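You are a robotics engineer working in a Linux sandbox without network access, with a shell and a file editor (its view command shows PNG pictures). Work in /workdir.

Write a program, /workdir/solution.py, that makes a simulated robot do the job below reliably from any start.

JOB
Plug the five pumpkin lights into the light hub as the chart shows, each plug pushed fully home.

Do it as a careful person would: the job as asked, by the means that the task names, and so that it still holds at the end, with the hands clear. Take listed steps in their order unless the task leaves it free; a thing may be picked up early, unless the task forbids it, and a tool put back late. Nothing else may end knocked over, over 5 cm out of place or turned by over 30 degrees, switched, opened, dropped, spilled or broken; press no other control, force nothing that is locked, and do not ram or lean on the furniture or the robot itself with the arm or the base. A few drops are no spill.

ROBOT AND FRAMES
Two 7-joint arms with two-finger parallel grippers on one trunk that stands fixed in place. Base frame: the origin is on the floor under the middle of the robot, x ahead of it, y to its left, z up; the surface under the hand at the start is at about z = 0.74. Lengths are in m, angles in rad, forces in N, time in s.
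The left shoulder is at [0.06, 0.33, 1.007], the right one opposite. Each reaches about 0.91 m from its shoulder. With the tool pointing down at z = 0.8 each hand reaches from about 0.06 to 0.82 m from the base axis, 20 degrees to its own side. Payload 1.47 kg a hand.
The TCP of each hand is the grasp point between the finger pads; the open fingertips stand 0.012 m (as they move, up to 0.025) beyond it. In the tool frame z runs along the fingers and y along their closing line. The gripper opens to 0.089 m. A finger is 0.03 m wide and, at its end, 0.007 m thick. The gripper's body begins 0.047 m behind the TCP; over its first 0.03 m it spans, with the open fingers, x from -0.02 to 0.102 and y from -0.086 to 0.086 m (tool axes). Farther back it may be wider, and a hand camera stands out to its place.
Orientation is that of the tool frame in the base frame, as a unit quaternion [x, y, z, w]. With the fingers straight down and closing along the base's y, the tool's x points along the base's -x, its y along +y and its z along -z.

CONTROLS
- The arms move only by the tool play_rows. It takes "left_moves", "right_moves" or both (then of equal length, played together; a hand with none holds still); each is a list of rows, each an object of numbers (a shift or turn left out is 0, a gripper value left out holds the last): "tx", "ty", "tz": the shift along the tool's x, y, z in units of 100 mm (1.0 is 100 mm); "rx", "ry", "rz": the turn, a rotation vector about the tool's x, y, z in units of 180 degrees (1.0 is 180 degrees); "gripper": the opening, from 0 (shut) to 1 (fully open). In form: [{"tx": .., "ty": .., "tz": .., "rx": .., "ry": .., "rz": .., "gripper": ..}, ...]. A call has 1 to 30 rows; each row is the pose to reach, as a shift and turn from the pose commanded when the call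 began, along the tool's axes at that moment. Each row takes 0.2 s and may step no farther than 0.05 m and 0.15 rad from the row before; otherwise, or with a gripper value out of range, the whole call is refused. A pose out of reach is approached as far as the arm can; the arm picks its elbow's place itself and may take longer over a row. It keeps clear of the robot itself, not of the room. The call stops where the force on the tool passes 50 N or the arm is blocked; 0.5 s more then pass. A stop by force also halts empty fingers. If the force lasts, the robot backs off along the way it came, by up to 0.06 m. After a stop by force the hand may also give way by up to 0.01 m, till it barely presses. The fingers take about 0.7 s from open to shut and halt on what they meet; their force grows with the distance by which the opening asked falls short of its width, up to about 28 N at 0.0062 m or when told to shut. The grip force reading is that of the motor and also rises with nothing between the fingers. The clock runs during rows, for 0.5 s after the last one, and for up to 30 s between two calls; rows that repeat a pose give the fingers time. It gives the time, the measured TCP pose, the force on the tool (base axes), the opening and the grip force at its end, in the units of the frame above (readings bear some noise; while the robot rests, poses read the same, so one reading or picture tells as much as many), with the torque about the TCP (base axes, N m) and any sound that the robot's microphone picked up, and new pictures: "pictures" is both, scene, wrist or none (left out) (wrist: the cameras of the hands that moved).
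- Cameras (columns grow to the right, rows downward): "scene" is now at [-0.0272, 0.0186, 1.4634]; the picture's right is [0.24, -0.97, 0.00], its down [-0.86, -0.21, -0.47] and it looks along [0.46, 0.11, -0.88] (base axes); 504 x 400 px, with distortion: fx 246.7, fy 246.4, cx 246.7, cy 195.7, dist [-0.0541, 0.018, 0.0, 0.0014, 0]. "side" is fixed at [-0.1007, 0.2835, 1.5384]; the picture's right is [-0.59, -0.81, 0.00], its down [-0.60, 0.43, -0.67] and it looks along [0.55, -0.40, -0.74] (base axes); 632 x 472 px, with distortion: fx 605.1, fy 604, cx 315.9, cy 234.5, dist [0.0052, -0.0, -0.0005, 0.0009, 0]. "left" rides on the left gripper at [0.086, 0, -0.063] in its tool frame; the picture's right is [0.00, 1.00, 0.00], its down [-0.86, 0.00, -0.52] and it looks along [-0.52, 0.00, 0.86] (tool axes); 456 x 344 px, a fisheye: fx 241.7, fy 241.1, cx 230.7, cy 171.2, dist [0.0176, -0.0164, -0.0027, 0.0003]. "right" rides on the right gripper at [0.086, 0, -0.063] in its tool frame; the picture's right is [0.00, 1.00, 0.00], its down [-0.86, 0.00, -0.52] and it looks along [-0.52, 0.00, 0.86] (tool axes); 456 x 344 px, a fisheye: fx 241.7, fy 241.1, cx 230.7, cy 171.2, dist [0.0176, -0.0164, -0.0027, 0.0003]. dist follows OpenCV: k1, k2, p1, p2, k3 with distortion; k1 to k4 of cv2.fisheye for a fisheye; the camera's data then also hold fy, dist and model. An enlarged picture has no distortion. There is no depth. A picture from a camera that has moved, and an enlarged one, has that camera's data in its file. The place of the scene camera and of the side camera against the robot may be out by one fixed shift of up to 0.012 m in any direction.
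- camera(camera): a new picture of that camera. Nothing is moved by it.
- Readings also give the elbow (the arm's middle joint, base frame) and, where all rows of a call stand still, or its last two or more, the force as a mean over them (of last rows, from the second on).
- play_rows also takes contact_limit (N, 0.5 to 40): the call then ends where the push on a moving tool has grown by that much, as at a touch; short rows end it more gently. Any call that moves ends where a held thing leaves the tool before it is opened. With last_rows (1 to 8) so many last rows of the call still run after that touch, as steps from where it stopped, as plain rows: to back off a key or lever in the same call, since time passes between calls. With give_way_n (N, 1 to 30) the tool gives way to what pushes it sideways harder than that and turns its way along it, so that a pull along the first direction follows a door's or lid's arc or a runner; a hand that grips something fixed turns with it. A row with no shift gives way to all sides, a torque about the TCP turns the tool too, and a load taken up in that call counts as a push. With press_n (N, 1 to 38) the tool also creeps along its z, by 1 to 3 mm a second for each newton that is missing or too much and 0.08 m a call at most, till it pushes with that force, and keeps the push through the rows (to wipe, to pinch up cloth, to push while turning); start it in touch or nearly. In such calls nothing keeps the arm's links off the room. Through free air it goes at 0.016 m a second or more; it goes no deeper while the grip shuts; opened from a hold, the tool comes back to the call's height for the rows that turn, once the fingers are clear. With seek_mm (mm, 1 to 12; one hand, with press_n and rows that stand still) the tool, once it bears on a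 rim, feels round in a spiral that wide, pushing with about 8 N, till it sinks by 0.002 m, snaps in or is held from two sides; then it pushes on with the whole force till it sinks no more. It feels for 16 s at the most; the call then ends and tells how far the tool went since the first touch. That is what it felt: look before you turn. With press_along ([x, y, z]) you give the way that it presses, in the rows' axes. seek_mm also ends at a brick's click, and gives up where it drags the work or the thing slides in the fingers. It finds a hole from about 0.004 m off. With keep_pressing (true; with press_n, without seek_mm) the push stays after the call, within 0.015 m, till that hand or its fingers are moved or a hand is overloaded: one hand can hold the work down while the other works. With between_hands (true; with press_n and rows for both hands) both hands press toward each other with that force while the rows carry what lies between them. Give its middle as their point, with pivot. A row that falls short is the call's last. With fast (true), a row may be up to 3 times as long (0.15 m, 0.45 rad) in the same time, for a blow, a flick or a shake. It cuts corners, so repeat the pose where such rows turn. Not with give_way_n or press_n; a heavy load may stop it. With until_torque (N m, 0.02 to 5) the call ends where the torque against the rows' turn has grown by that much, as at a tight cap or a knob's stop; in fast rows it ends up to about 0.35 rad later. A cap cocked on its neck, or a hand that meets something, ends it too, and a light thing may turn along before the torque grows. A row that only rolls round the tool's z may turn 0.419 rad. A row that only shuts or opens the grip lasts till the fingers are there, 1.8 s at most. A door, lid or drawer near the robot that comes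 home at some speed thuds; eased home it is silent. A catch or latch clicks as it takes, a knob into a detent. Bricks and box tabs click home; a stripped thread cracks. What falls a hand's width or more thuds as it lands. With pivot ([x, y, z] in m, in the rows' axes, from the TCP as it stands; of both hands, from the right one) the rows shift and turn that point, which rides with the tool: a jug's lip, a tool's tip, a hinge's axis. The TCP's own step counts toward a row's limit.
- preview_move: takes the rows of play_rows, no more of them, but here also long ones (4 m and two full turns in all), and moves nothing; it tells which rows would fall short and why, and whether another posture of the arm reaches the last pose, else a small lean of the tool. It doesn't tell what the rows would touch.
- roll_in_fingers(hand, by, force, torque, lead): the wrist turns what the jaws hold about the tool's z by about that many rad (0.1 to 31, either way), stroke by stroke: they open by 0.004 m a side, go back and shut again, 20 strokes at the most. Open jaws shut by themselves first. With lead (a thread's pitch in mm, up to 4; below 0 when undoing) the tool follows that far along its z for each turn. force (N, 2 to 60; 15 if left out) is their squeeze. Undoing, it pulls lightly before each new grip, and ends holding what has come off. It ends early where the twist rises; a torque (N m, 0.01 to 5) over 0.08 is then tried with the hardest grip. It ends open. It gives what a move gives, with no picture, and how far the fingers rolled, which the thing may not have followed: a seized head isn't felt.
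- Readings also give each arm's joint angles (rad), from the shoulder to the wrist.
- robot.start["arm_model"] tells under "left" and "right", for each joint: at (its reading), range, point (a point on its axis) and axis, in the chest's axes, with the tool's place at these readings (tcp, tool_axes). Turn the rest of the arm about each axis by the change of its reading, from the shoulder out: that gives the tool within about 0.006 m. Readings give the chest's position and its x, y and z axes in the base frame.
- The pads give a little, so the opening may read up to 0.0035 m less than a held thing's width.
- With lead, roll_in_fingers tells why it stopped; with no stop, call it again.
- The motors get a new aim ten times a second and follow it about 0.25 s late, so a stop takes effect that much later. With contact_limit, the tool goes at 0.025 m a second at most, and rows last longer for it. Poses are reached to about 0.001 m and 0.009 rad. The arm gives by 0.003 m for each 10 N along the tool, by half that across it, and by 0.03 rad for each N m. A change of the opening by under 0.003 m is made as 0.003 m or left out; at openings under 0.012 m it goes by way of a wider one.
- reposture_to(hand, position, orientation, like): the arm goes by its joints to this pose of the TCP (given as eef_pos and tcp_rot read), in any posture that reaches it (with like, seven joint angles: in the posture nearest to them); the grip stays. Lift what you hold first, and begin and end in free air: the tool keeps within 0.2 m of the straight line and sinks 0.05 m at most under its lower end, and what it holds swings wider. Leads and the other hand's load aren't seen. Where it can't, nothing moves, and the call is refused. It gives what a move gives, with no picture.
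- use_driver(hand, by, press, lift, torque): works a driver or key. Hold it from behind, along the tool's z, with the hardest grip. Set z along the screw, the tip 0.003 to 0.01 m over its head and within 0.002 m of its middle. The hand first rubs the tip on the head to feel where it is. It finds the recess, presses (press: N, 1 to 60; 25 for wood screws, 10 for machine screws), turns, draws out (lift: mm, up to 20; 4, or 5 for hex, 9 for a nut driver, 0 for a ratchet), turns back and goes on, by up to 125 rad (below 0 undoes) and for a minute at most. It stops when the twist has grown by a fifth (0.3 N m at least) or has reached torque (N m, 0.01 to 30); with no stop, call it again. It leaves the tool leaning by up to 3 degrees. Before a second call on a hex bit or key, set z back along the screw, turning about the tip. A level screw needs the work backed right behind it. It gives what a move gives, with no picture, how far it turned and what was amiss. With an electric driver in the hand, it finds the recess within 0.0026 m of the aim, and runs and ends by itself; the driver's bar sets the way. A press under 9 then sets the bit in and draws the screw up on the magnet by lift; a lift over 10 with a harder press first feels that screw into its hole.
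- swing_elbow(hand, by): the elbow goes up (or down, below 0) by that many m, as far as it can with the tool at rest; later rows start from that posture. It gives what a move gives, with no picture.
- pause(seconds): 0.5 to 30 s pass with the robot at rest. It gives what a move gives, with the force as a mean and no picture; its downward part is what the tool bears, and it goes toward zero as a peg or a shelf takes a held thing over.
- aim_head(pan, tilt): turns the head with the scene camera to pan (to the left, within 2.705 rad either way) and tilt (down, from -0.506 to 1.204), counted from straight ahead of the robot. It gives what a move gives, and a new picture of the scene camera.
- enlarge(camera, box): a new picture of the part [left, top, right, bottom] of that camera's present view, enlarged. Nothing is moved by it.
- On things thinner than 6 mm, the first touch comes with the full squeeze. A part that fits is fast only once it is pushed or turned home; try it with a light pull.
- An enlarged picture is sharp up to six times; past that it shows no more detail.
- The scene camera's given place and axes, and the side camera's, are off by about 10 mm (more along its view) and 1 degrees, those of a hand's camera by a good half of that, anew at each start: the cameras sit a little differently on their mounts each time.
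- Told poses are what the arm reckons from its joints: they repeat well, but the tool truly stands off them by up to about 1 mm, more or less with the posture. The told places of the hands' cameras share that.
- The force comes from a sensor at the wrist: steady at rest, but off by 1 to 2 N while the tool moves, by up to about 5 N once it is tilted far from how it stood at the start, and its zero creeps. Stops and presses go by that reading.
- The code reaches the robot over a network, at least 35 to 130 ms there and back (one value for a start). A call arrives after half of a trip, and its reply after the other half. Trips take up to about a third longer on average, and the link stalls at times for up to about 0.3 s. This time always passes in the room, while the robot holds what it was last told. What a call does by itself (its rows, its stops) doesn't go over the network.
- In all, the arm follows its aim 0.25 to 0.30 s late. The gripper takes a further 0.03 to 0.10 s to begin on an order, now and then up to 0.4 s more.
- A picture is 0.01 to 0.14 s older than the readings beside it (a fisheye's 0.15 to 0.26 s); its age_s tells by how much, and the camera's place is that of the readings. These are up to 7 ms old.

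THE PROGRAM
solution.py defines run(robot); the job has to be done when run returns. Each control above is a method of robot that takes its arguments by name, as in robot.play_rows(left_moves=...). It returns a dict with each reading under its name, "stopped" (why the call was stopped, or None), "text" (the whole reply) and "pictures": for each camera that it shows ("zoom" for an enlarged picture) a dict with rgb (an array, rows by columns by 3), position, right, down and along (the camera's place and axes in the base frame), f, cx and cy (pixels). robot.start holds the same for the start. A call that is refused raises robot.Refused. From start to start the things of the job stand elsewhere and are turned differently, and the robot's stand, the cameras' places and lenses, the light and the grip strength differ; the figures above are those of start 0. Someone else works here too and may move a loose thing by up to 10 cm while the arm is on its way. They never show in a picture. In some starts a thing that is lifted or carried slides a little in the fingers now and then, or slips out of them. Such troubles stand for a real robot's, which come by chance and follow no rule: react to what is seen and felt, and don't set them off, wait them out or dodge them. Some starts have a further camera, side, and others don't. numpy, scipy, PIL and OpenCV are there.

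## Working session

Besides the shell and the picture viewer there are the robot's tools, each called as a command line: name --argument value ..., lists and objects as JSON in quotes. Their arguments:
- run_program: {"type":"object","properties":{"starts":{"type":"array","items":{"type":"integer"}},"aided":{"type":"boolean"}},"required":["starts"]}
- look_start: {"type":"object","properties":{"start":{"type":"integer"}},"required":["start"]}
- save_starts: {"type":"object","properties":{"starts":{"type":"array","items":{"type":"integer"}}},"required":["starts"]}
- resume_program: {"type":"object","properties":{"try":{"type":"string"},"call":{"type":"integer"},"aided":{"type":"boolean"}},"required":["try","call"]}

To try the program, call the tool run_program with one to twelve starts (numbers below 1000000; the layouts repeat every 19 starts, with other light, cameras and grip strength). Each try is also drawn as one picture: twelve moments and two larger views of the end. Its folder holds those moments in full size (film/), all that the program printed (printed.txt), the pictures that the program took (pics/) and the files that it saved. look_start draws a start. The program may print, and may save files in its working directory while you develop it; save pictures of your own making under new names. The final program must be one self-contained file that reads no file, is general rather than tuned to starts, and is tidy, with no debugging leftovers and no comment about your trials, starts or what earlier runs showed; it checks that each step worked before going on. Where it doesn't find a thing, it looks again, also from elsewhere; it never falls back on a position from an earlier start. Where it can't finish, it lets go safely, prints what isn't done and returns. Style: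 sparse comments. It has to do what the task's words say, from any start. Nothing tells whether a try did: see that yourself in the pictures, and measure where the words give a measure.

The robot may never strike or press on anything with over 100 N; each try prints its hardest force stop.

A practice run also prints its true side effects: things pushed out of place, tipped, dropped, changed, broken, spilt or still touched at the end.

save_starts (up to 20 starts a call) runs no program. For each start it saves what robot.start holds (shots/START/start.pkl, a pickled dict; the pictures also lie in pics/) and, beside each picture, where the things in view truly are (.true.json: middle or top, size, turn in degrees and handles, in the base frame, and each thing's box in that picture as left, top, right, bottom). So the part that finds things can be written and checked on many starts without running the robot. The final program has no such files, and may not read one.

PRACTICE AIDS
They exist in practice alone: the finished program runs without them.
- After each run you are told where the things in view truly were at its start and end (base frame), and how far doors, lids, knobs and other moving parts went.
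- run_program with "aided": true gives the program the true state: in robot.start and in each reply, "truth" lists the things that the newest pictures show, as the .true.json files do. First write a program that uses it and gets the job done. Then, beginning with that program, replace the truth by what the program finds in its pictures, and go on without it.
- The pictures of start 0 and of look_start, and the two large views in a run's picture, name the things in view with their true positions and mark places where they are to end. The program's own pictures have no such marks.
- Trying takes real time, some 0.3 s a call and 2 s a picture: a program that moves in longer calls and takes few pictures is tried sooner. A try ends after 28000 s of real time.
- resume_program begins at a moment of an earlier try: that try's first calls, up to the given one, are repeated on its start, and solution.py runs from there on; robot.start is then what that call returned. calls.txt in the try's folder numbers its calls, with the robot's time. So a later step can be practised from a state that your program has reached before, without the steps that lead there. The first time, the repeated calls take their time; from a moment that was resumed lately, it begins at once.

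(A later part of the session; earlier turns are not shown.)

```bash
cd /workdir; cat src/a_head.py src/b_things.py
```

```text
"""Plug the five pumpkin lights into the light hub as the chart shows."""
import functools
import itertools

import cv2
import numpy as np
from scipy import ndimage
from scipy.optimize import least_squares
from scipy.sparse import csr_matrix
from scipy.sparse.csgraph import dijkstra
from scipy.spatial import cKDTree
from scipy.spatial.transform import Rotation

# Sizes of the parts, in metres.
TABLE = 0.74
PORT_HEIGHT, PORT_PITCH = 0.038, 0.036
HUB_HALF, HUB_DEPTH, HUB_HEIGHT = 0.122, 0.06, 0.075
PLUG_HALF, PLUG_SIDE, PIN, RELIEF = 0.0136, 0.00725, 0.0098, 0.0093
PUMPKIN_RADIUS = 0.0345
LEAD_LENGTH = {'orange': 0.675, 'white': 0.497, 'green': 0.312, 'blue': 0.331, 'yellow': 0.524}
COLOURS = tuple(LEAD_LENGTH)
UP = np.array([0.0, 0.0, 1.0])


class Trouble(Exception):
    """A step did not work."""


def heading(yaw):
    return np.array([np.cos(yaw), np.sin(yaw), 0.0])


def leftward(yaw):
    return np.array([-np.sin(yaw), np.cos(yaw), 0.0])


def wrap(angle):
    return (angle + np.pi) % (2 * np.pi) - np.pi


def at_height(point, z):
    return np.array([point[0], point[1], z])


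def apart(a, b):
    return float(np.hypot(a[0] - b[0], a[1] - b[1]))


def disc(radius):
    return cv2.getStructuringElement(cv2.MORPH_ELLIPSE, (2 * int(radius) + 1,) * 2)


def sample(image, pixels):
    return ndimage.map_coordinates(image, [pixels[..., 1], pixels[..., 0]], order=1, mode='nearest')


def fill_hulls(shape, clouds):
    mask = np.zeros(shape, np.uint8)
    for cloud in clouds:
        corners = np.round(np.clip(cloud, -9000, 9000) * 16).astype(np.int32)
        cv2.fillConvexPoly(mask, cv2.convexHull(corners), 1, shift=4)
    return mask


def cuboid(xs, ys, zs):
    return np.array(list(itertools.product(xs, ys, zs)), float)


# ---------------------------------------------------------------- pictures

class View:
    """A picture and its camera.

    mount: the camera's error (shift, turn) in its own axes. screens: solids that block the view.
    """

    def __init__(self, picture, mount=np.zeros(6), screens=()):
        self.picture, self.screens = picture, screens
        self.rgb = picture['rgb']
        self.size = np.array(self.rgb.shape[1::-1])
        self.focal = np.array([picture['f'], picture.get('fy', picture['f'])])
        self.middle = np.array([picture['cx'], picture['cy']])
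        told = np.array([picture['right'], picture['down'], picture['along']], float)
        self.origin = np.array(picture['position'], float) + mount[:3] @ told
        self.axes = Rotation.from_rotvec(mount[3:]).as_matrix().T @ told

    def project(self, points):
        local = (np.asarray(points, float) - self.origin) @ self.axes.T
        flat, depth = local[..., :2], local[..., 2:]
        k = self.picture.get('dist')
        if self.picture.get('model') == 'fisheye':
            r = np.linalg.norm(flat, axis=-1, keepdims=True) + 1e-12
            t = np.arctan2(r, depth)
            flat = flat / r * t * (1 + k[0] * t**2 + k[1] * t**4 + k[2] * t**6 + k[3] * t**8)
        else:
            flat = flat / np.maximum(depth, 1e-3)
            if k is not None:
                r2 = (flat**2).sum(-1, keepdims=True)
                flat = flat * (1 + k[0] * r2 + k[1] * r2**2)
        return flat * self.focal + self.middle

    def on_level(self, pixels, z):
        """Where the rays of an enlarged picture meet the height z."""
        flat = (np.reshape(pixels, (-1, 2)) - self.middle) / self.focal
        rays = np.c_[flat, np.ones(len(flat))] @ self.axes
        return self.origin + rays * ((z - self.origin[2]) / np.minimum(rays[:, 2:], -1e-3))

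    def sees(self, points, margin=2):
        pixels = self.project(points)
        return np.all((pixels > margin) & (pixels < self.size - 1 - margin), axis=-1)

    def outline(self, solids):
        return fill_hulls(self.rgb.shape[:2], [self.project(solid) for solid in solids])

    def box(self, points):
        """The part of the picture that holds these points."""
        pixels = self.project(points)
        low = np.clip(pixels.min(0), 0, self.size - 24)
        return np.r_[low, np.clip(pixels.max(0), low + 24, self.size)].astype(int).tolist()

    def scale(self, point):
        """Pixels per metre at that point."""
        return self.focal[0] / max((point - self.origin) @ self.axes[2], 0.02)

    def grey(self, blur=0.7):
        return cv2.GaussianBlur(self.rgb.astype(np.float32).mean(2), (0, 0), blur)


class Plan:
    """Views laid flat on the height z and joined; +x is up, +y to the left."""

    def __init__(self, views, z, low, high, step=0.001):
        self.z, self.step, self.high = z, step, np.array(high[:2], float)
        self.eye = np.mean([view.origin for view in views], axis=0)
        rows, columns = np.ceil((self.high - low[:2]) / step).astype(int)
        self.shape = (rows, columns)
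        self.points = self.place(np.stack(np.meshgrid(np.arange(columns), np.arange(rows)), -1))
        total, weight = np.zeros((rows, columns, 3), np.float32), np.zeros(self.shape, np.float32)
        for view in views:
            pixels = view.project(self.points).astype(np.float32)
            share = np.clip(np.minimum(pixels, view.size - 1 - pixels).min(-1), 0, 30).astype(np.float32)
            share *= 1 - cv2.remap(view.outline(view.screens), pixels, None, cv2.INTER_NEAREST)
            shrink = view.scale(self.points[rows // 2, columns // 2]) * step
            source = cv2.GaussianBlur(view.rgb, (0, 0), 0.35 * shrink) if shrink > 1.6 else view.rgb
            total += cv2.remap(source, pixels, None, cv2.INTER_LINEAR) * share[..., None]
            weight += share
        self.seen = weight > 0
        self.rgb = total / np.maximum(weight, 1e-6)[..., None]
        if self.seen.any():
            self.rgb[~self.seen] = np.median(self.rgb[self.seen], axis=0)

    def place(self, pixels):
        flat = self.high - np.asarray(pixels, float)[..., ::-1] * self.step
        return np.concatenate([flat, np.full(flat.shape[:-1] + (1,), self.z)], -1)

    def pixel(self, points):
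        """Where points at any height show."""
        ray = np.asarray(points, float) - self.eye
        flat = self.eye[:2] + ray[..., :2] * (self.z - self.eye[2]) / ray[..., 2:]
        return ((self.high - flat) / self.step)[..., ::-1]

    def outline(self, solids, grow=0.0):
        """Mask of the convex solids, each given by points."""
        mask = fill_hulls(self.shape, [self.pixel(solid) for solid in solids])
        return cv2.dilate(mask, disc(grow / self.step)) > 0

    def darkness(self, width):
        """0 to 1: how much darker than their surroundings things narrower than width are."""
        bright = cv2.GaussianBlur(self.rgb.max(2), (0, 0), 0.6)
        around = cv2.morphologyEx(bright, cv2.MORPH_CLOSE, disc(width / 2 / self.step))
        return 1 - bright / np.maximum(around, 1)


def colour_masks(rgb, white):
    balanced = (rgb / white).astype(np.float32)
    hue, saturation, value = cv2.split(cv2.cvtColor(balanced, cv2.COLOR_RGB2HSV))
    return {'orange': ((hue < 27) | (hue > 345)) & (saturation > 0.6) & (value > 0.25),
            'yellow': (hue > 35) & (hue < 62) & (saturation > 0.65) & (value > 0.3),
            'green': (hue > 70) & (hue < 170) & (saturation > 0.17) & (value > 0.2),
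            'blue': (hue > 200) & (hue < 260) & (saturation > 0.35) & (value > 0.17),
            'white': (saturation < 0.2) & (value > 0.42)}


# ---------------------------------------------------------------- hub and chart

class Hub:
    """centre: between ports 3 and 4, on the front face. yaw: the way that a plug goes in."""

    def __init__(self, centre, yaw):
        self.centre, self.yaw = np.array(centre, float), float(yaw)
        self.inward, self.left = heading(yaw), leftward(yaw)
        self.ports = self.centre + np.outer((2.5 - np.arange(6)) * PORT_PITCH, self.left)
        self.table = self.centre[2] - PORT_HEIGHT

    def point(self, inward, left, height):
        return at_height(self.centre + inward * self.inward + left * self.left, self.table + height)

    def area(self, inward, left, height=(0.0,)):
        return np.array([self.point(*corner) for corner in cuboid(inward, left, height)])

    def local(self, points):
        return (np.asarray(points) - self.centre) @ np.array([self.inward, self.left]).T

    def solid(self):
        return self.area((0, HUB_DEPTH), (-HUB_HALF, HUB_HALF), (0, HUB_HEIGHT))

    def white(self, views):
        """The colour of the hub's top in these views."""
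        top = self.area(np.linspace(0.01, 0.04, 5), np.linspace(-0.1, 0.1, 30), [HUB_HEIGHT])
        found = [view.rgb[v, u] for view in views for u, v in view.project(top[view.sees(top)]).astype(int)]
        return np.percentile(found, 60, axis=0)


def port_dots(view, z):
    """Pixels of the dark round dots that have a port's size, were they at the height z."""
    scale = view.scale(view.on_level(view.size / 2, z)[0])
    grey = view.grey()
    dark = 1 - grey / np.maximum(cv2.morphologyEx(grey, cv2.MORPH_CLOSE, disc(max(4, scale * 0.006))), 1)
    count, labels, stats, _ = cv2.connectedComponentsWithStats((dark > 0.33).astype(np.uint8))
    dots = []
    for label in range(1, count):
        x, y, w, h, area = stats[label]
        if area < 6 or min(x, y) < 3 or x + w > view.size[0] - 3 or y + h > view.size[1] - 3:
            continue
        window = np.s_[y - 3:y + h + 3, x - 3:x + w + 3]
        blob = labels[window] == label
        short, long = 2 * np.sqrt(np.linalg.eigvalsh(np.cov(np.nonzero(blob), bias=True) + np.eye(2) / 12))
        radius = long / view.scale(view.on_level([x + w / 2, y + h / 2], z)[0])
        if 0.0017 < radius < 0.0045 and long < 2.6 * short and area > 0.9 * np.pi * short * long:
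            weight = np.clip(dark[window] - 0.12, 0, 0.4) * ndimage.binary_dilation(blob, iterations=2)
            v, u = ndimage.center_of_mass(weight)
            dots.append((u + x - 3, v + y - 3))
    return np.reshape(dots, (-1, 2))


def find_hub(views):
    """The row of six ports, or None."""
    z = TABLE + PORT_HEIGHT
    dots = np.vstack([view.on_level(port_dots(view, z), z) for view in views])
    if len(dots) < 6:
        return None
    tree, best, least = cKDTree(dots), None, 0.003
    for pair in tree.query_pairs(5.4 * PORT_PITCH):
        first, last = sorted(dots[list(pair)], key=lambda dot: -dot[1])
        span = first - last
        yaw = np.arctan2(-span[0], span[1])
        if np.linalg.norm(span) < 4.6 * PORT_PITCH or abs(yaw) > 0.8:
            continue
        miss = tree.query(np.linspace(first, last, 6))[0].max()
        if miss < least:
            best, least = Hub((first + last) / 2, yaw), miss
    return best


def match_ports(view, hub, tolerance):
    """(port indices, their pixels) for the dots that lie where the hub's ports should."""
    dots = port_dots(view, hub.centre[2])
    if not len(dots):
        return np.zeros(0, int), dots
    gaps, nearest = cKDTree(view.on_level(dots, hub.centre[2])).query(hub.ports)
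    return np.nonzero(gaps < tolerance)[0], dots[nearest[gaps < tolerance]]


def adjust(sightings, hub, height_spread):
    """Fit the camera's mounting error and the hub's place to sightings of the ports; gives the miss in pixels too."""
    spread = np.array([0.008] * 3 + [0.012] * 3 + [0.05, 0.05, height_spread, 0.2])

    def unpack(x):
        return x[:6], Hub(hub.centre + x[6:9], hub.yaw + x[9])

    def misses(x):
        mount, fitted = unpack(x)
        seen = [(View(picture, mount).project(fitted.ports[ports]) - pixels).ravel() / 0.4
                for picture, ports, pixels in sightings]
        return np.concatenate(seen + [x / spread])

    fit = least_squares(misses, np.zeros(10), x_scale=1e-3, loss='soft_l1', f_scale=2.0)
    return *unpack(fit.x), 0.4 * float(np.sqrt(np.mean(fit.fun[:-10]**2)))


def read_chart(view, distance):
    """{colour: port index}, by following the line from each of the chart's six dots; or None."""
    grey = view.grey(0.6)
    scale = view.focal[0] / distance
    dark = 1 - grey / np.maximum(cv2.morphologyEx(grey, cv2.MORPH_CLOSE, disc(scale * 0.016)), 1)
    depth = cv2.distanceTransform((dark > 0.4).astype(np.uint8), cv2.DIST_L2, 5)
    tops = (depth == cv2.dilate(depth, disc(scale * 0.008))) & (depth > scale * 0.005)
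    peaks = cv2.connectedComponentsWithStats(tops.astype(np.uint8))[3][1:]
    circle = np.array([heading(a)[:2] for a in np.linspace(0, 2 * np.pi, 24, endpoint=False)])
    rings = peaks[:, None] + circle * 1.8 * sample(depth, peaks)[:, None, None]
    dots = peaks[(sample(dark, rings) < 0.3).mean(1) > 0.64]
    if len(dots) < 6:
        return None
    tree, rows = cKDTree(dots), []
    for first, last in itertools.permutations(dots, 2):
        span = last - first
        pitch = np.linalg.norm(span) / 5
        if span[0] > abs(span[1]) and 0.04 < pitch / scale < 0.09:
            gaps, nearest = tree.query(np.linspace(first, last, 6))
            if gaps.max() < 0.25 * pitch:
                rows.append((gaps.sum() / pitch, dots[nearest], pitch, span))
    for _, row, pitch, span in sorted(rows, key=lambda found: found[0]):
        upward = np.arctan2(-span[0], span[1])
        paper = (row[1:] + row[:-1]) / 2 + heading(upward)[:2] * 0.8 * pitch
        masks = colour_masks(view.rgb, np.median([sample(view.rgb[..., c], paper) for c in range(3)], axis=1))
        ways = np.array([heading(upward + a)[:2] for a in np.linspace(-1.1, 1.1, 111)])
        ports = {}
        for port, dot in enumerate(row):
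            line = sample(dark, dot + ways[:, None] * np.linspace(0.25, 0.9, 20)[:, None] * pitch)
            strength = np.percentile(line, 20, axis=1)
            if strength.max() > 0.3:
                beyond = dot + ways[strength.argmax()] * np.linspace(1.0, 2.4, 50)[:, None] * pitch
                share = {c: sample(masks[c].astype(np.float32), beyond).mean() for c in COLOURS if c != 'white'}
                colour = max(share, key=share.get)
                ports.setdefault(colour if share[colour] > 0.15 else 'white', []).append(port)
        if len(ports) == len(COLOURS) and all(len(found) == 1 for found in ports.values()):
            return {colour: found[0] for colour, found in ports.items()}
    return None


# ---------------------------------------------------------------- pumpkins, plugs and leads

def pumpkin_solid(centre, table):
    return np.array([at_height(centre, table + 0.029 + 0.029 * np.sin(b)) + heading(a) * PUMPKIN_RADIUS * np.cos(b)**0.55
                     for a in np.linspace(0, 2 * np.pi, 16, endpoint=False) for b in np.linspace(-1.4, 1.4, 7)]
                    + [at_height(centre, table + 0.074)])


def find_pumpkins(views, hub):
    """{colour: centre} of the pumpkins that show."""
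    plan = Plan(views, hub.table + 0.029, hub.centre - [0.28, 0.58, 0], hub.centre + [0.2, 0.58, 0], 0.002)
    masks = colour_masks(plan.rgb, hub.white(views))
    free = plan.seen & ~plan.outline([hub.solid()], 0.003)
    reach = np.hypot(*np.mgrid[-30:31, -30:31]) * plan.step
    inner, ring = reach < 0.034, (reach > 0.046) & (reach < 0.058)
    found = {}
    for colour in COLOURS:
        mask = (masks[colour] & free).astype(np.uint8)
        mask = cv2.morphologyEx(mask, cv2.MORPH_CLOSE, disc(4)).astype(np.float32)
        score = cv2.filter2D(mask, -1, inner / inner.sum() - 1.2 * ring / ring.sum())
        score -= cv2.filter2D(1.0 - plan.seen, -1, 0.6 * ring / ring.sum())
        v, u = np.unravel_index(score.argmax(), score.shape)
        if score[v, u] < 0.45:
            continue
        centre = plan.place([u, v])
        shape = plan.outline([pumpkin_solid(centre, hub.table)[:-1]]).astype(np.float32)
        shape = cv2.getRectSubPix(shape, (71, 71), (float(u), float(v)))
        fit = cv2.filter2D(mask, -1, shape - 0.5 * cv2.dilate(shape, disc(3)) * (1 - shape))
        fit[score < 0.6 * score[v, u]] = 0
        v, u = np.nonzero(fit > 0.99 * fit.max())
        found[colour] = plan.place([u.mean(), v.mean()])
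        free &= ~plan.outline([pumpkin_solid(found[colour], hub.table)])
    return found


class Plug:
    """centre: the middle of the body. yaw: where the pin points. pitch: how far it points down."""

    ROUND = np.array([(np.cos(a), np.sin(a)) for a in np.linspace(0, 2 * np.pi, 16, endpoint=False)])
    CORNER = 0.0023
    BALL = np.array([(np.sin(b), np.cos(b) * np.cos(a), np.cos(b) * np.sin(a))
                     for a in np.linspace(0, 2 * np.pi, 16, endpoint=False) for b in np.linspace(-1.57, 1.57, 9)])
    BODY = (cuboid((-1, 1), (-1, 1), (-1, 1))[:, None]
            * (np.array([PLUG_HALF, PLUG_SIDE, PLUG_SIDE]) - CORNER) + BALL * CORNER).reshape(-1, 3)
    TAIL = np.vstack([np.c_[np.full(16, -PLUG_HALF), ROUND * 0.0046],
                      np.c_[np.full(16, -PLUG_HALF - RELIEF), ROUND * 0.0029]])

    def __init__(self, centre, yaw, pitch=0.0, roll=0.0):
        self.centre, self.yaw, self.pitch, self.roll = np.array(centre, float), yaw, pitch, roll
        self.axes = Rotation.from_euler('ZYX', [yaw, pitch, roll]).as_matrix()

    def along(self, distance):
        return self.centre + self.axes[:, 0] * distance

    def solids(self):
        return [self.centre + part @ self.axes.T for part in (self.BODY, self.TAIL)]


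def find_plugs(plan, hidden):
    """(score, plug) of what looks like a plug lying on the table, the likeliest first."""
    dark = np.where(hidden, 0, np.clip((plan.darkness(0.05) - 0.33) / 0.22, 0, 1)).astype(np.float32)
    core = cv2.erode(dark, disc(0.004 / plan.step))
    core *= cv2.erode(plan.seen.astype(np.uint8), disc(0.026 / plan.step), borderValue=0)
    bulk = cv2.GaussianBlur(core, (0, 0), 0.004 / plan.step) - cv2.GaussianBlur(dark, (0, 0), 0.016 / plan.step)
    spots = np.argwhere((bulk == cv2.dilate(bulk, disc(0.006 / plan.step))) & (bulk > 0.1))
    half, slack = int(0.04 / plan.step), int(0.01 / plan.step)
    found = []
    for v, u in sorted(spots, key=lambda spot: -bulk[tuple(spot)])[:16]:
        patch = cv2.getRectSubPix(dark, (2 * (half + slack) + 1,) * 2, (float(u), float(v)))
        best = (-1, None)
        for yaw in np.radians(np.arange(-180, 180, 4)):
            body, tail = (fill_hulls((2 * half + 1,) * 2, [plan.pixel(solid) - [u - half, v - half]])
                          for solid in Plug(plan.place([u, v]), yaw).solids())
            shape = body | tail
            rim = cv2.dilate(shape, disc(0.004 / plan.step)) - shape
            kernel = (shape + 2.0 * (tail > body)) / (shape.sum() + 2.0 * (tail > body).sum()) - rim / rim.sum()
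            _, score, _, (du, dv) = cv2.minMaxLoc(cv2.matchTemplate(patch, kernel.astype(np.float32), cv2.TM_CCORR))
            if score > best[0]:
                best = (score, Plug(plan.place([u + du - slack, v + dv - slack]), yaw))
        found.append(best)
    kept = []
    for score, plug in sorted(found, key=lambda entry: -entry[0]):
        if score > 0.55 and all(apart(plug.centre, other.centre) > 0.013 for _, other in kept):
            kept.append((score, plug))
    return kept


def spaced(points, gap):
    """Indices of points, the first ones preferred, that keep this gap from each other."""
    tree, taken, kept = cKDTree(points), np.zeros(len(points), bool), []
    for index, point in enumerate(points):
        if not taken[index]:
            kept.append(index)
            taken[tree.query_ball_point(point, gap)] = True
    return kept


def trace_leads(plan, hidden, plugs, pumpkins):
    """{(plug index, colour): (strain, path)}: the smoothest dark line from each plug to each pumpkin."""
    dark = np.where(hidden, 0, np.clip((plan.darkness(0.025) - 0.22) / 0.26, 0, 1)).astype(np.float32)
    ridge = cv2.GaussianBlur(dark, (0, 0), 0.0015 / plan.step)
    pixels = np.argwhere(ridge > 0.4)
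    pixels = pixels[np.argsort(-ridge[tuple(pixels.T)])][:, ::-1]
    covered = np.argwhere(hidden[::6, ::6])[:, ::-1] * 6
    nodes = plan.place(np.vstack([pixels[spaced(pixels, 0.003 / plan.step)], covered]))[:, :2]
    toll = np.where(hidden, 600, 4000 * np.clip(0.8 - dark, 0, 1)) + 20

    pairs = cKDTree(nodes).query_pairs(0.017, output_type='ndarray')
    pairs = pairs[np.linalg.norm(nodes[pairs[:, 0]] - nodes[pairs[:, 1]], axis=1) > 0.008]
    start, end = np.vstack([pairs, pairs[:, ::-1]]).T
    span = nodes[end] - nodes[start]
    length, way = np.linalg.norm(span, axis=1), np.arctan2(span[:, 1], span[:, 0])
    along = nodes[start, None] + span[:, None] * np.linspace(0.05, 0.95, 10)[:, None]
    fare = length * sample(toll, ((plan.high - along) / plan.step)[..., ::-1]).mean(1)

    count = len(start)
    links = (csr_matrix((np.ones(count), (np.arange(count), end)), (count, len(nodes)))
             @ csr_matrix((np.ones(count), (start, np.arange(count))), (len(nodes), count))).tocoo()
    bend = wrap(way[links.col] - way[links.row])
    rows, columns, bend = (values[np.abs(bend) < 0.9] for values in (links.row, links.col, bend))
    rows, columns = [rows], [columns]
    costs = [2 * bend**2 / (length[rows[0]] + length[columns[0]]) + fare[columns[0]]]
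    tails = [plan.place(plan.pixel(plug.along(-PLUG_HALF - RELIEF - 0.003)))[:2] for plug in plugs]
    for index, (plug, tail) in enumerate(zip(plugs, tails)):
        offset = (nodes[start] - tail) @ plug.axes[:2, :2]
        near = np.nonzero((offset[:, 0] < 0.001) & (offset[:, 0] > -0.012) & (np.abs(offset[:, 1]) < 0.006))[0]
        rows.append(np.full(len(near), count + index))
        columns.append(near)
        costs.append(wrap(way[near] - plug.yaw - np.pi)**2 / 0.015 + (offset[near, 1] / 0.001)**2 + fare[near])
    graph = csr_matrix((np.concatenate(costs), (np.concatenate(rows), np.concatenate(columns))),
                       (count + len(plugs),) * 2)
    strain, before = dijkstra(graph, indices=count + np.arange(len(plugs)), return_predecessors=True)

    leads = {}
    for colour, centre in pumpkins.items():
        inward = centre[:2] - nodes[end]
        gap = np.linalg.norm(inward, axis=1)
        aim = wrap(np.arctan2(inward[:, 1], inward[:, 0]) - way)
        arrival = np.where(gap < PUMPKIN_RADIUS + 0.022, aim**2 / 0.005, np.inf)
        for index, tail in enumerate(tails):
            total = strain[index, :count] + arrival
            step = int(total.argmin())
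            if np.isfinite(total[step]):
                cost, path = total[step], [centre[:2] - inward[step] / gap[step] * PUMPKIN_RADIUS, nodes[end[step]]]
                while step < count:
                    path.append(nodes[start[step]])
                    step = before[index, step]
                leads[index, colour] = (float(cost), np.array(path + [tail])[::-1])
    return leads


def path_length(path):
    return float(np.linalg.norm(np.diff(path, axis=0), axis=1).sum())


def pairings(leads, plugs, pumpkins, before):
    """(doubt, {colour: plug index}), the best first.

    Likely are smooth leads of the right lengths that seldom cross, and plugs near where they lay before.
    """
    ranked = []
    for order in itertools.permutations(range(len(plugs)), len(pumpkins)):
        pairs = list(zip(order, pumpkins))
        if all(pair in leads for pair in pairs):
            wrong = np.array([path_length(leads[index, colour][1]) - LEAD_LENGTH[colour] for index, colour in pairs])
            ends = [sorted((plugs[index].centre[1], pumpkins[colour][1])) for index, colour in pairs]
            crossings = sum(a[0] < b[0] < a[1] < b[1] for a, b in itertools.permutations(ends, 2))
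            moved = np.array([apart(plugs[index].centre, before[colour].centre)
                              for index, colour in pairs if colour in before])
            doubt = (sum(leads[pair][0] for pair in pairs) / 4 + 6 * np.log1p((wrong / 0.014)**2).sum()
                     + 4 * crossings + 12 * np.log1p((moved / 0.02)**2).sum())
            ranked.append((doubt, dict(zip(pumpkins, order))))
    return sorted(ranked, key=lambda entry: entry[0])


def plug_edges(view, plug):
    """Points of the plug's outline in its own frame, and the outward normals in the picture."""
    hulls = []
    for part, solid in zip((Plug.BODY, Plug.TAIL), plug.solids()):
        pixels = view.project(solid).astype(np.float32)
        corners = cv2.convexHull(pixels, returnPoints=False)[:, 0]
        hulls.append((part[corners], pixels[corners]))
    gap = 0.001 * view.scale(plug.centre)
    points, normals = [], []
    for (part, pixels), (_, other) in zip(hulls, hulls[::-1]):
        part, pixels = np.vstack([part, part[:1]]), np.vstack([pixels, pixels[:1]])
        run = np.r_[0, np.cumsum(np.linalg.norm(np.diff(pixels, axis=0), axis=1))]
        for where in np.arange(0, run[-1], gap):
            k = np.searchsorted(run, where, 'right') - 1
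            share = (where - run[k]) / (run[k + 1] - run[k])
            point, pixel = (a[k] + share * (a[k + 1] - a[k]) for a in (part, pixels))
            side = (pixels[k + 1] - pixels[k]) / (run[k + 1] - run[k])
            if (cv2.pointPolygonTest(other, tuple(map(float, pixel)), True) < -0.5 * gap
                    and point[0] > 0.0005 - PLUG_HALF - RELIEF):
                points.append(point)
                normals.append([side[1], -side[0]])
    return np.array(points), np.array(normals)


def fit_plug(view, make, spread, reaches=(0.004, 0.003, 0.002, 0.001, 0.001)):
    """Fit make(x) to the outline seen; spread: how far each x may stray. Gives the share of outline found too."""
    red = cv2.GaussianBlur(view.rgb[..., 0].astype(np.float32), (0, 0), 0.8) + 6
    screened = view.outline(view.screens).astype(np.float32)
    x, spread = np.zeros(len(spread)), np.array(spread)
    for reach in reaches:
        plug = make(x)
        points, normals = plug_edges(view, plug)
        scale = view.scale(plug.centre)
        pixels = view.project(plug.centre + points @ plug.axes.T)
        open_to_view = view.sees(plug.centre + points @ plug.axes.T, 6) & (sample(screened, pixels) < 0.5)
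        steps = np.arange(-reach * scale - 2, reach * scale + 2.1, 0.5)
        profile = sample(red, pixels[:, None] + normals[:, None] * steps[:, None])
        rise, ratio, steps = profile[:, 8:] - profile[:, :-8], profile[:, 8:] / profile[:, :-8], steps[4:-4]
        rise *= np.abs(steps - steps[ratio.argmax(1), None]) < 3.1
        weight = np.clip(rise - 0.6 * rise.max(1, keepdims=True), 0, None) + 1e-9
        targets = pixels + normals * (weight @ steps / weight.sum(1))[:, None]
        good = open_to_view & (ratio.max(1) > 1.2)

        def misses(trial):
            moved = make(trial)
            found = view.project(moved.centre + points[good] @ moved.axes.T)
            return ((found - targets[good]) * normals[good]).sum(1) / scale / 0.0003

        def residuals(trial):
            return np.r_[np.arcsinh(misses(trial) * 0.001 / reach) * 0.5, trial / spread]

        x = least_squares(residuals, x, x_scale=spread).x
    return make(x), float((np.abs(misses(x)) < 2).sum() / max(open_to_view.sum(), 12))
```

```bash
cd /workdir; cat src/c_arm.py src/d_plan.py
```

```text
# ---------------------------------------------------------------- the arm

FINGER_HALF, FINGER_THICK, FINGER_TIP = 0.013, 0.007, 0.025
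WRIST, SHOULDER, EASY_REACH = 0.247, (0.06, 0.33), 0.675


def tool_down(yaw, lean=0.0):
    """Tool axes with the fingers down, closing across the heading yaw and leaning along it."""
    return Rotation.from_euler('ZY', [yaw, -lean]).as_matrix() @ np.diag([-1.0, 1.0, -1.0])


class Arm:
    def __init__(self, robot, side):
        self.robot, self.side, self.mount = robot, side, np.zeros(6)
        self.shoulder = np.array(SHOULDER) * [1, 1 if side == 'left' else -1]
        self.read(robot.start)
        self.lens = robot.start['pictures'][side]
        self.lens_place = (self.lens['position'] - self.position) @ self.axes
        self.lens_axes = np.array([self.lens[name] for name in ('right', 'down', 'along')]) @ self.axes

    def read(self, reply):
        self.position = np.array(reply[f'{self.side}_eef_pos'], float)
        self.axes = Rotation.from_quat(reply[f'{self.side}_tcp_rot']).as_matrix()
        self.width = reply[f'{self.side}_width']
        self.joints = reply[f'{self.side}_joint angles']
        return reply

    def play(self, rows, **options):
        return self.read(self.robot.play_rows(**{f'{self.side}_moves': rows}, **options))

    def row(self, position, axes):
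        shift = (position - self.position) @ self.axes * 10
        turn = Rotation.from_matrix(self.axes.T @ axes).as_rotvec() / np.pi
        return dict(zip(('tx', 'ty', 'tz', 'rx', 'ry', 'rz'), np.r_[shift, turn].tolist()))

    def follow(self, poses, step=0.04, opening=None, **options):
        """Go straight from pose to pose; gives why it stopped, or None."""
        way = [(self.position, self.axes)]
        for position, axes in poses:
            start, start_axes = way[-1]
            turn = Rotation.from_matrix(start_axes.T @ axes).as_rotvec()
            count = int(max(np.linalg.norm(position - start) / step, np.linalg.norm(turn) / 0.12)) + 1
            way += [(start + share * (position - start), start_axes @ Rotation.from_rotvec(share * turn).as_matrix())
                    for share in np.arange(1, count + 1) / count]
        grip = {} if opening is None else {'gripper': opening / 0.089}
        for first in range(1, len(way), 29):
            rows = [{**self.row(*pose), **grip} for pose in way[first:first + 29]]
            stopped = self.play(rows + rows[-1:], **options)['stopped']
            if stopped:
                return stopped
            if np.linalg.norm(self.position - way[first:first + 29][-1][0]) > 0.008:
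                return 'the pose is out of reach'
        return None

    def go(self, *poses, **options):
        stopped = self.follow(poses, **options)
        if stopped:
            raise Trouble(f'the {self.side} arm stopped: {stopped}')

    def press(self, shift, force):
        """Push straight on, by the shift at most, till the tool bears with this force; then ease off."""
        start = self.position
        rows = [self.row(start + share * shift, self.axes) for share in np.linspace(0, 1, int(np.linalg.norm(shift) / 0.001) + 1)[1:]]
        if not self.play(rows, contact_limit=force)['stopped']:
            left = max((start + shift - self.position) @ shift / (shift @ shift), 0)
            self.play([self.row(self.position - left * shift, self.axes)] * 2)

    def shifted(self, shift):
        return self.position + shift, self.axes

    def raised(self, z):
        return at_height(self.position, max(z, self.position[2])), self.axes

    def grip(self, opening):
        self.play([{'gripper': opening / 0.089}] * 2)

    def straighten(self):
        """Bring the elbow back over the line from shoulder to hand, should it have wandered."""
        if abs(self.joints[2]) > 0.45:
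            ahead, aside = self.position[:2] - self.shoulder
            bearing = float(np.arctan2(aside, ahead) * -np.sign(self.shoulder[1]))
            self.read(self.robot.reposture_to(
                hand=self.side, position=self.position.tolist(),
                orientation=Rotation.from_matrix(self.axes).as_quat().tolist(),
                like=[bearing, self.joints[1], 0.0, self.joints[3], 0.0, self.joints[5], bearing - np.pi]))

    def lean(self, point):
        """The lean of the tool that keeps this point within easy reach."""
        ahead, aside = point[:2] - self.shoulder
        too_far = ahead - np.sqrt(max(EASY_REACH**2 - aside**2, 0))
        return float(np.arcsin(np.clip(too_far / WRIST, 0, 0.4)))

    def fingers(self, margin):
        """Convex solids round the fingers and their links."""
        inner, tip = self.width / 2, FINGER_TIP if self.width < 0.06 else 0.015
        parts = [cuboid((-half - margin, half + margin), (inner - margin, inner + thick + margin), (back, end + margin))
                 for half, thick, back, end in ((FINGER_HALF, FINGER_THICK, -0.03, tip),
                                                (FINGER_HALF, 0.013, -0.03, tip - 0.017),
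                                                (FINGER_HALF, 0.045, -0.045, tip - 0.04))]
        return [self.position + (part * [1, side, 1]) @ self.axes.T for part in parts for side in (-1, 1)]

    def look(self, points, margin=0.003):
        """An enlarged picture of these points from the hand's camera."""
        self.read(self.robot.pause(seconds=0.5))
        axes = dict(zip(('right', 'down', 'along'), self.lens_axes @ self.axes.T))
        whole = View({**self.lens, **axes, 'position': self.position + self.axes @ self.lens_place}, self.mount)
        picture = self.robot.enlarge(camera=self.side, box=whole.box(points))['pictures']['zoom']
        return View(picture, self.mount, self.fingers(margin))


def park(arms):
    """Both hands go up and out to the sides, out of the head's view."""
    goals = [np.array([0.3, 0.52 * np.sign(arm.shoulder[1]), 1.08]) for arm in arms]
    for arm, goal in zip(arms, goals):
        arm.go(arm.raised(1.0), (goal, tool_down(0)))


# ---------------------------------------------------------------- where leads will lie

NOSE = 0.005          # a held plug's body stands out this far in front of the fingers
GRIP_AT = PLUG_HALF - NOSE - FINGER_HALF


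def grip_line(plug):
    """Points on the plug's axis, over the length that the fingers take."""
    return np.array([plug.along(GRIP_AT + step)[:2] for step in np.linspace(-1, 1, 5) * FINGER_HALF])


def nearest(points, others):
    return float(np.linalg.norm(np.reshape(points, (-1, 1, 2)) - others, axis=-1).min())


def future_lead(hub, port, plug, pumpkin, length):
    """How a lead will hang once its plug is in: a U from the port to the pumpkin, drawn round as it is pulled."""
    start, end = hub.local(hub.ports[port]) - [0.037, 0], hub.local(pumpkin) - [PUMPKIN_RADIUS, 0]
    side, span = np.sign(end[1] - start[1]), abs(end[1] - start[1])
    pulled = (hub.local(plug.centre)[1] - start[1]) * side
    bend = min(np.clip(0.05 + 1.3 * pulled, 0.05, 0.13), span / 2)
    turn = np.linspace(0, np.pi / 2, 25)[:, None]
    for depth in np.arange(min(start[0], end[0]) - 0.02, -0.35, -0.005):
        first, last = (point + [depth - point[0], 0] * np.sin(turn) + [0, way * bend] * (1 - np.cos(turn))
                       for point, way in ((start, side), (end, -side)))
        path = np.vstack([np.linspace(start + [0.037, 0], start, 6), first, np.linspace(first[-1], last[-1], 40), last[::-1]])
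        if path_length(path[5:]) > length:
            break
    return hub.centre[:2] + path @ np.array([hub.inward, hub.left])[:, :2]


def relaid_lead(plug, spot):
    """How a lead will lie behind its plug, once that has been moved to the spot."""
    behind = np.linspace(0.02, 0.17, 20)
    share = np.clip((behind - 0.03) / 0.12, 0, 1)[:, None]
    share = share**2 * (3 - 2 * share)
    old, new = (np.array([each.along(-step)[:2] for step in behind]) for each in (plug, spot))
    return new + share * (old - new)


def threat(lead, plug):
    """0 to 1: how likely that lead is to be in the way of a grip on this plug."""
    return float(np.clip((0.031 - nearest(lead, grip_line(plug))) / 0.013, 0, 1))


class Clutter:
    """What lies or hangs over the table, as seen in a survey."""

    def __init__(self, plan, hidden):
        self.plan = plan
        self.taken = hidden | ~plan.seen | (plan.darkness(0.05) > 0.48)

    def room(self, points):
        return sample(ndimage.distance_transform_edt(~self.taken) * self.plan.step, self.plan.pixel(points))

    def without(self, plug):
        """The same, as a picture, with this plug and the start of its lead taken out."""
        body, tail = plug.solids()
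        lead = plug.centre + cuboid((-0.075, -0.02), (-0.003, 0.003), (-0.005, 0.0)) @ plug.axes.T
        return (self.taken & ~self.plan.outline([body, tail, lead], 0.0025)).astype(np.float32)

    def at_grip(self, picture, plug, offset=0.0):
        """The share taken of the patch where the fingers come down."""
        patch = cuboid(GRIP_AT + offset + np.linspace(-0.017, 0.017, 18), np.linspace(-0.019, 0.019, 20), [0])
        return float(sample(picture, self.plan.pixel(plug.centre + patch @ plug.axes.T)).mean())
```

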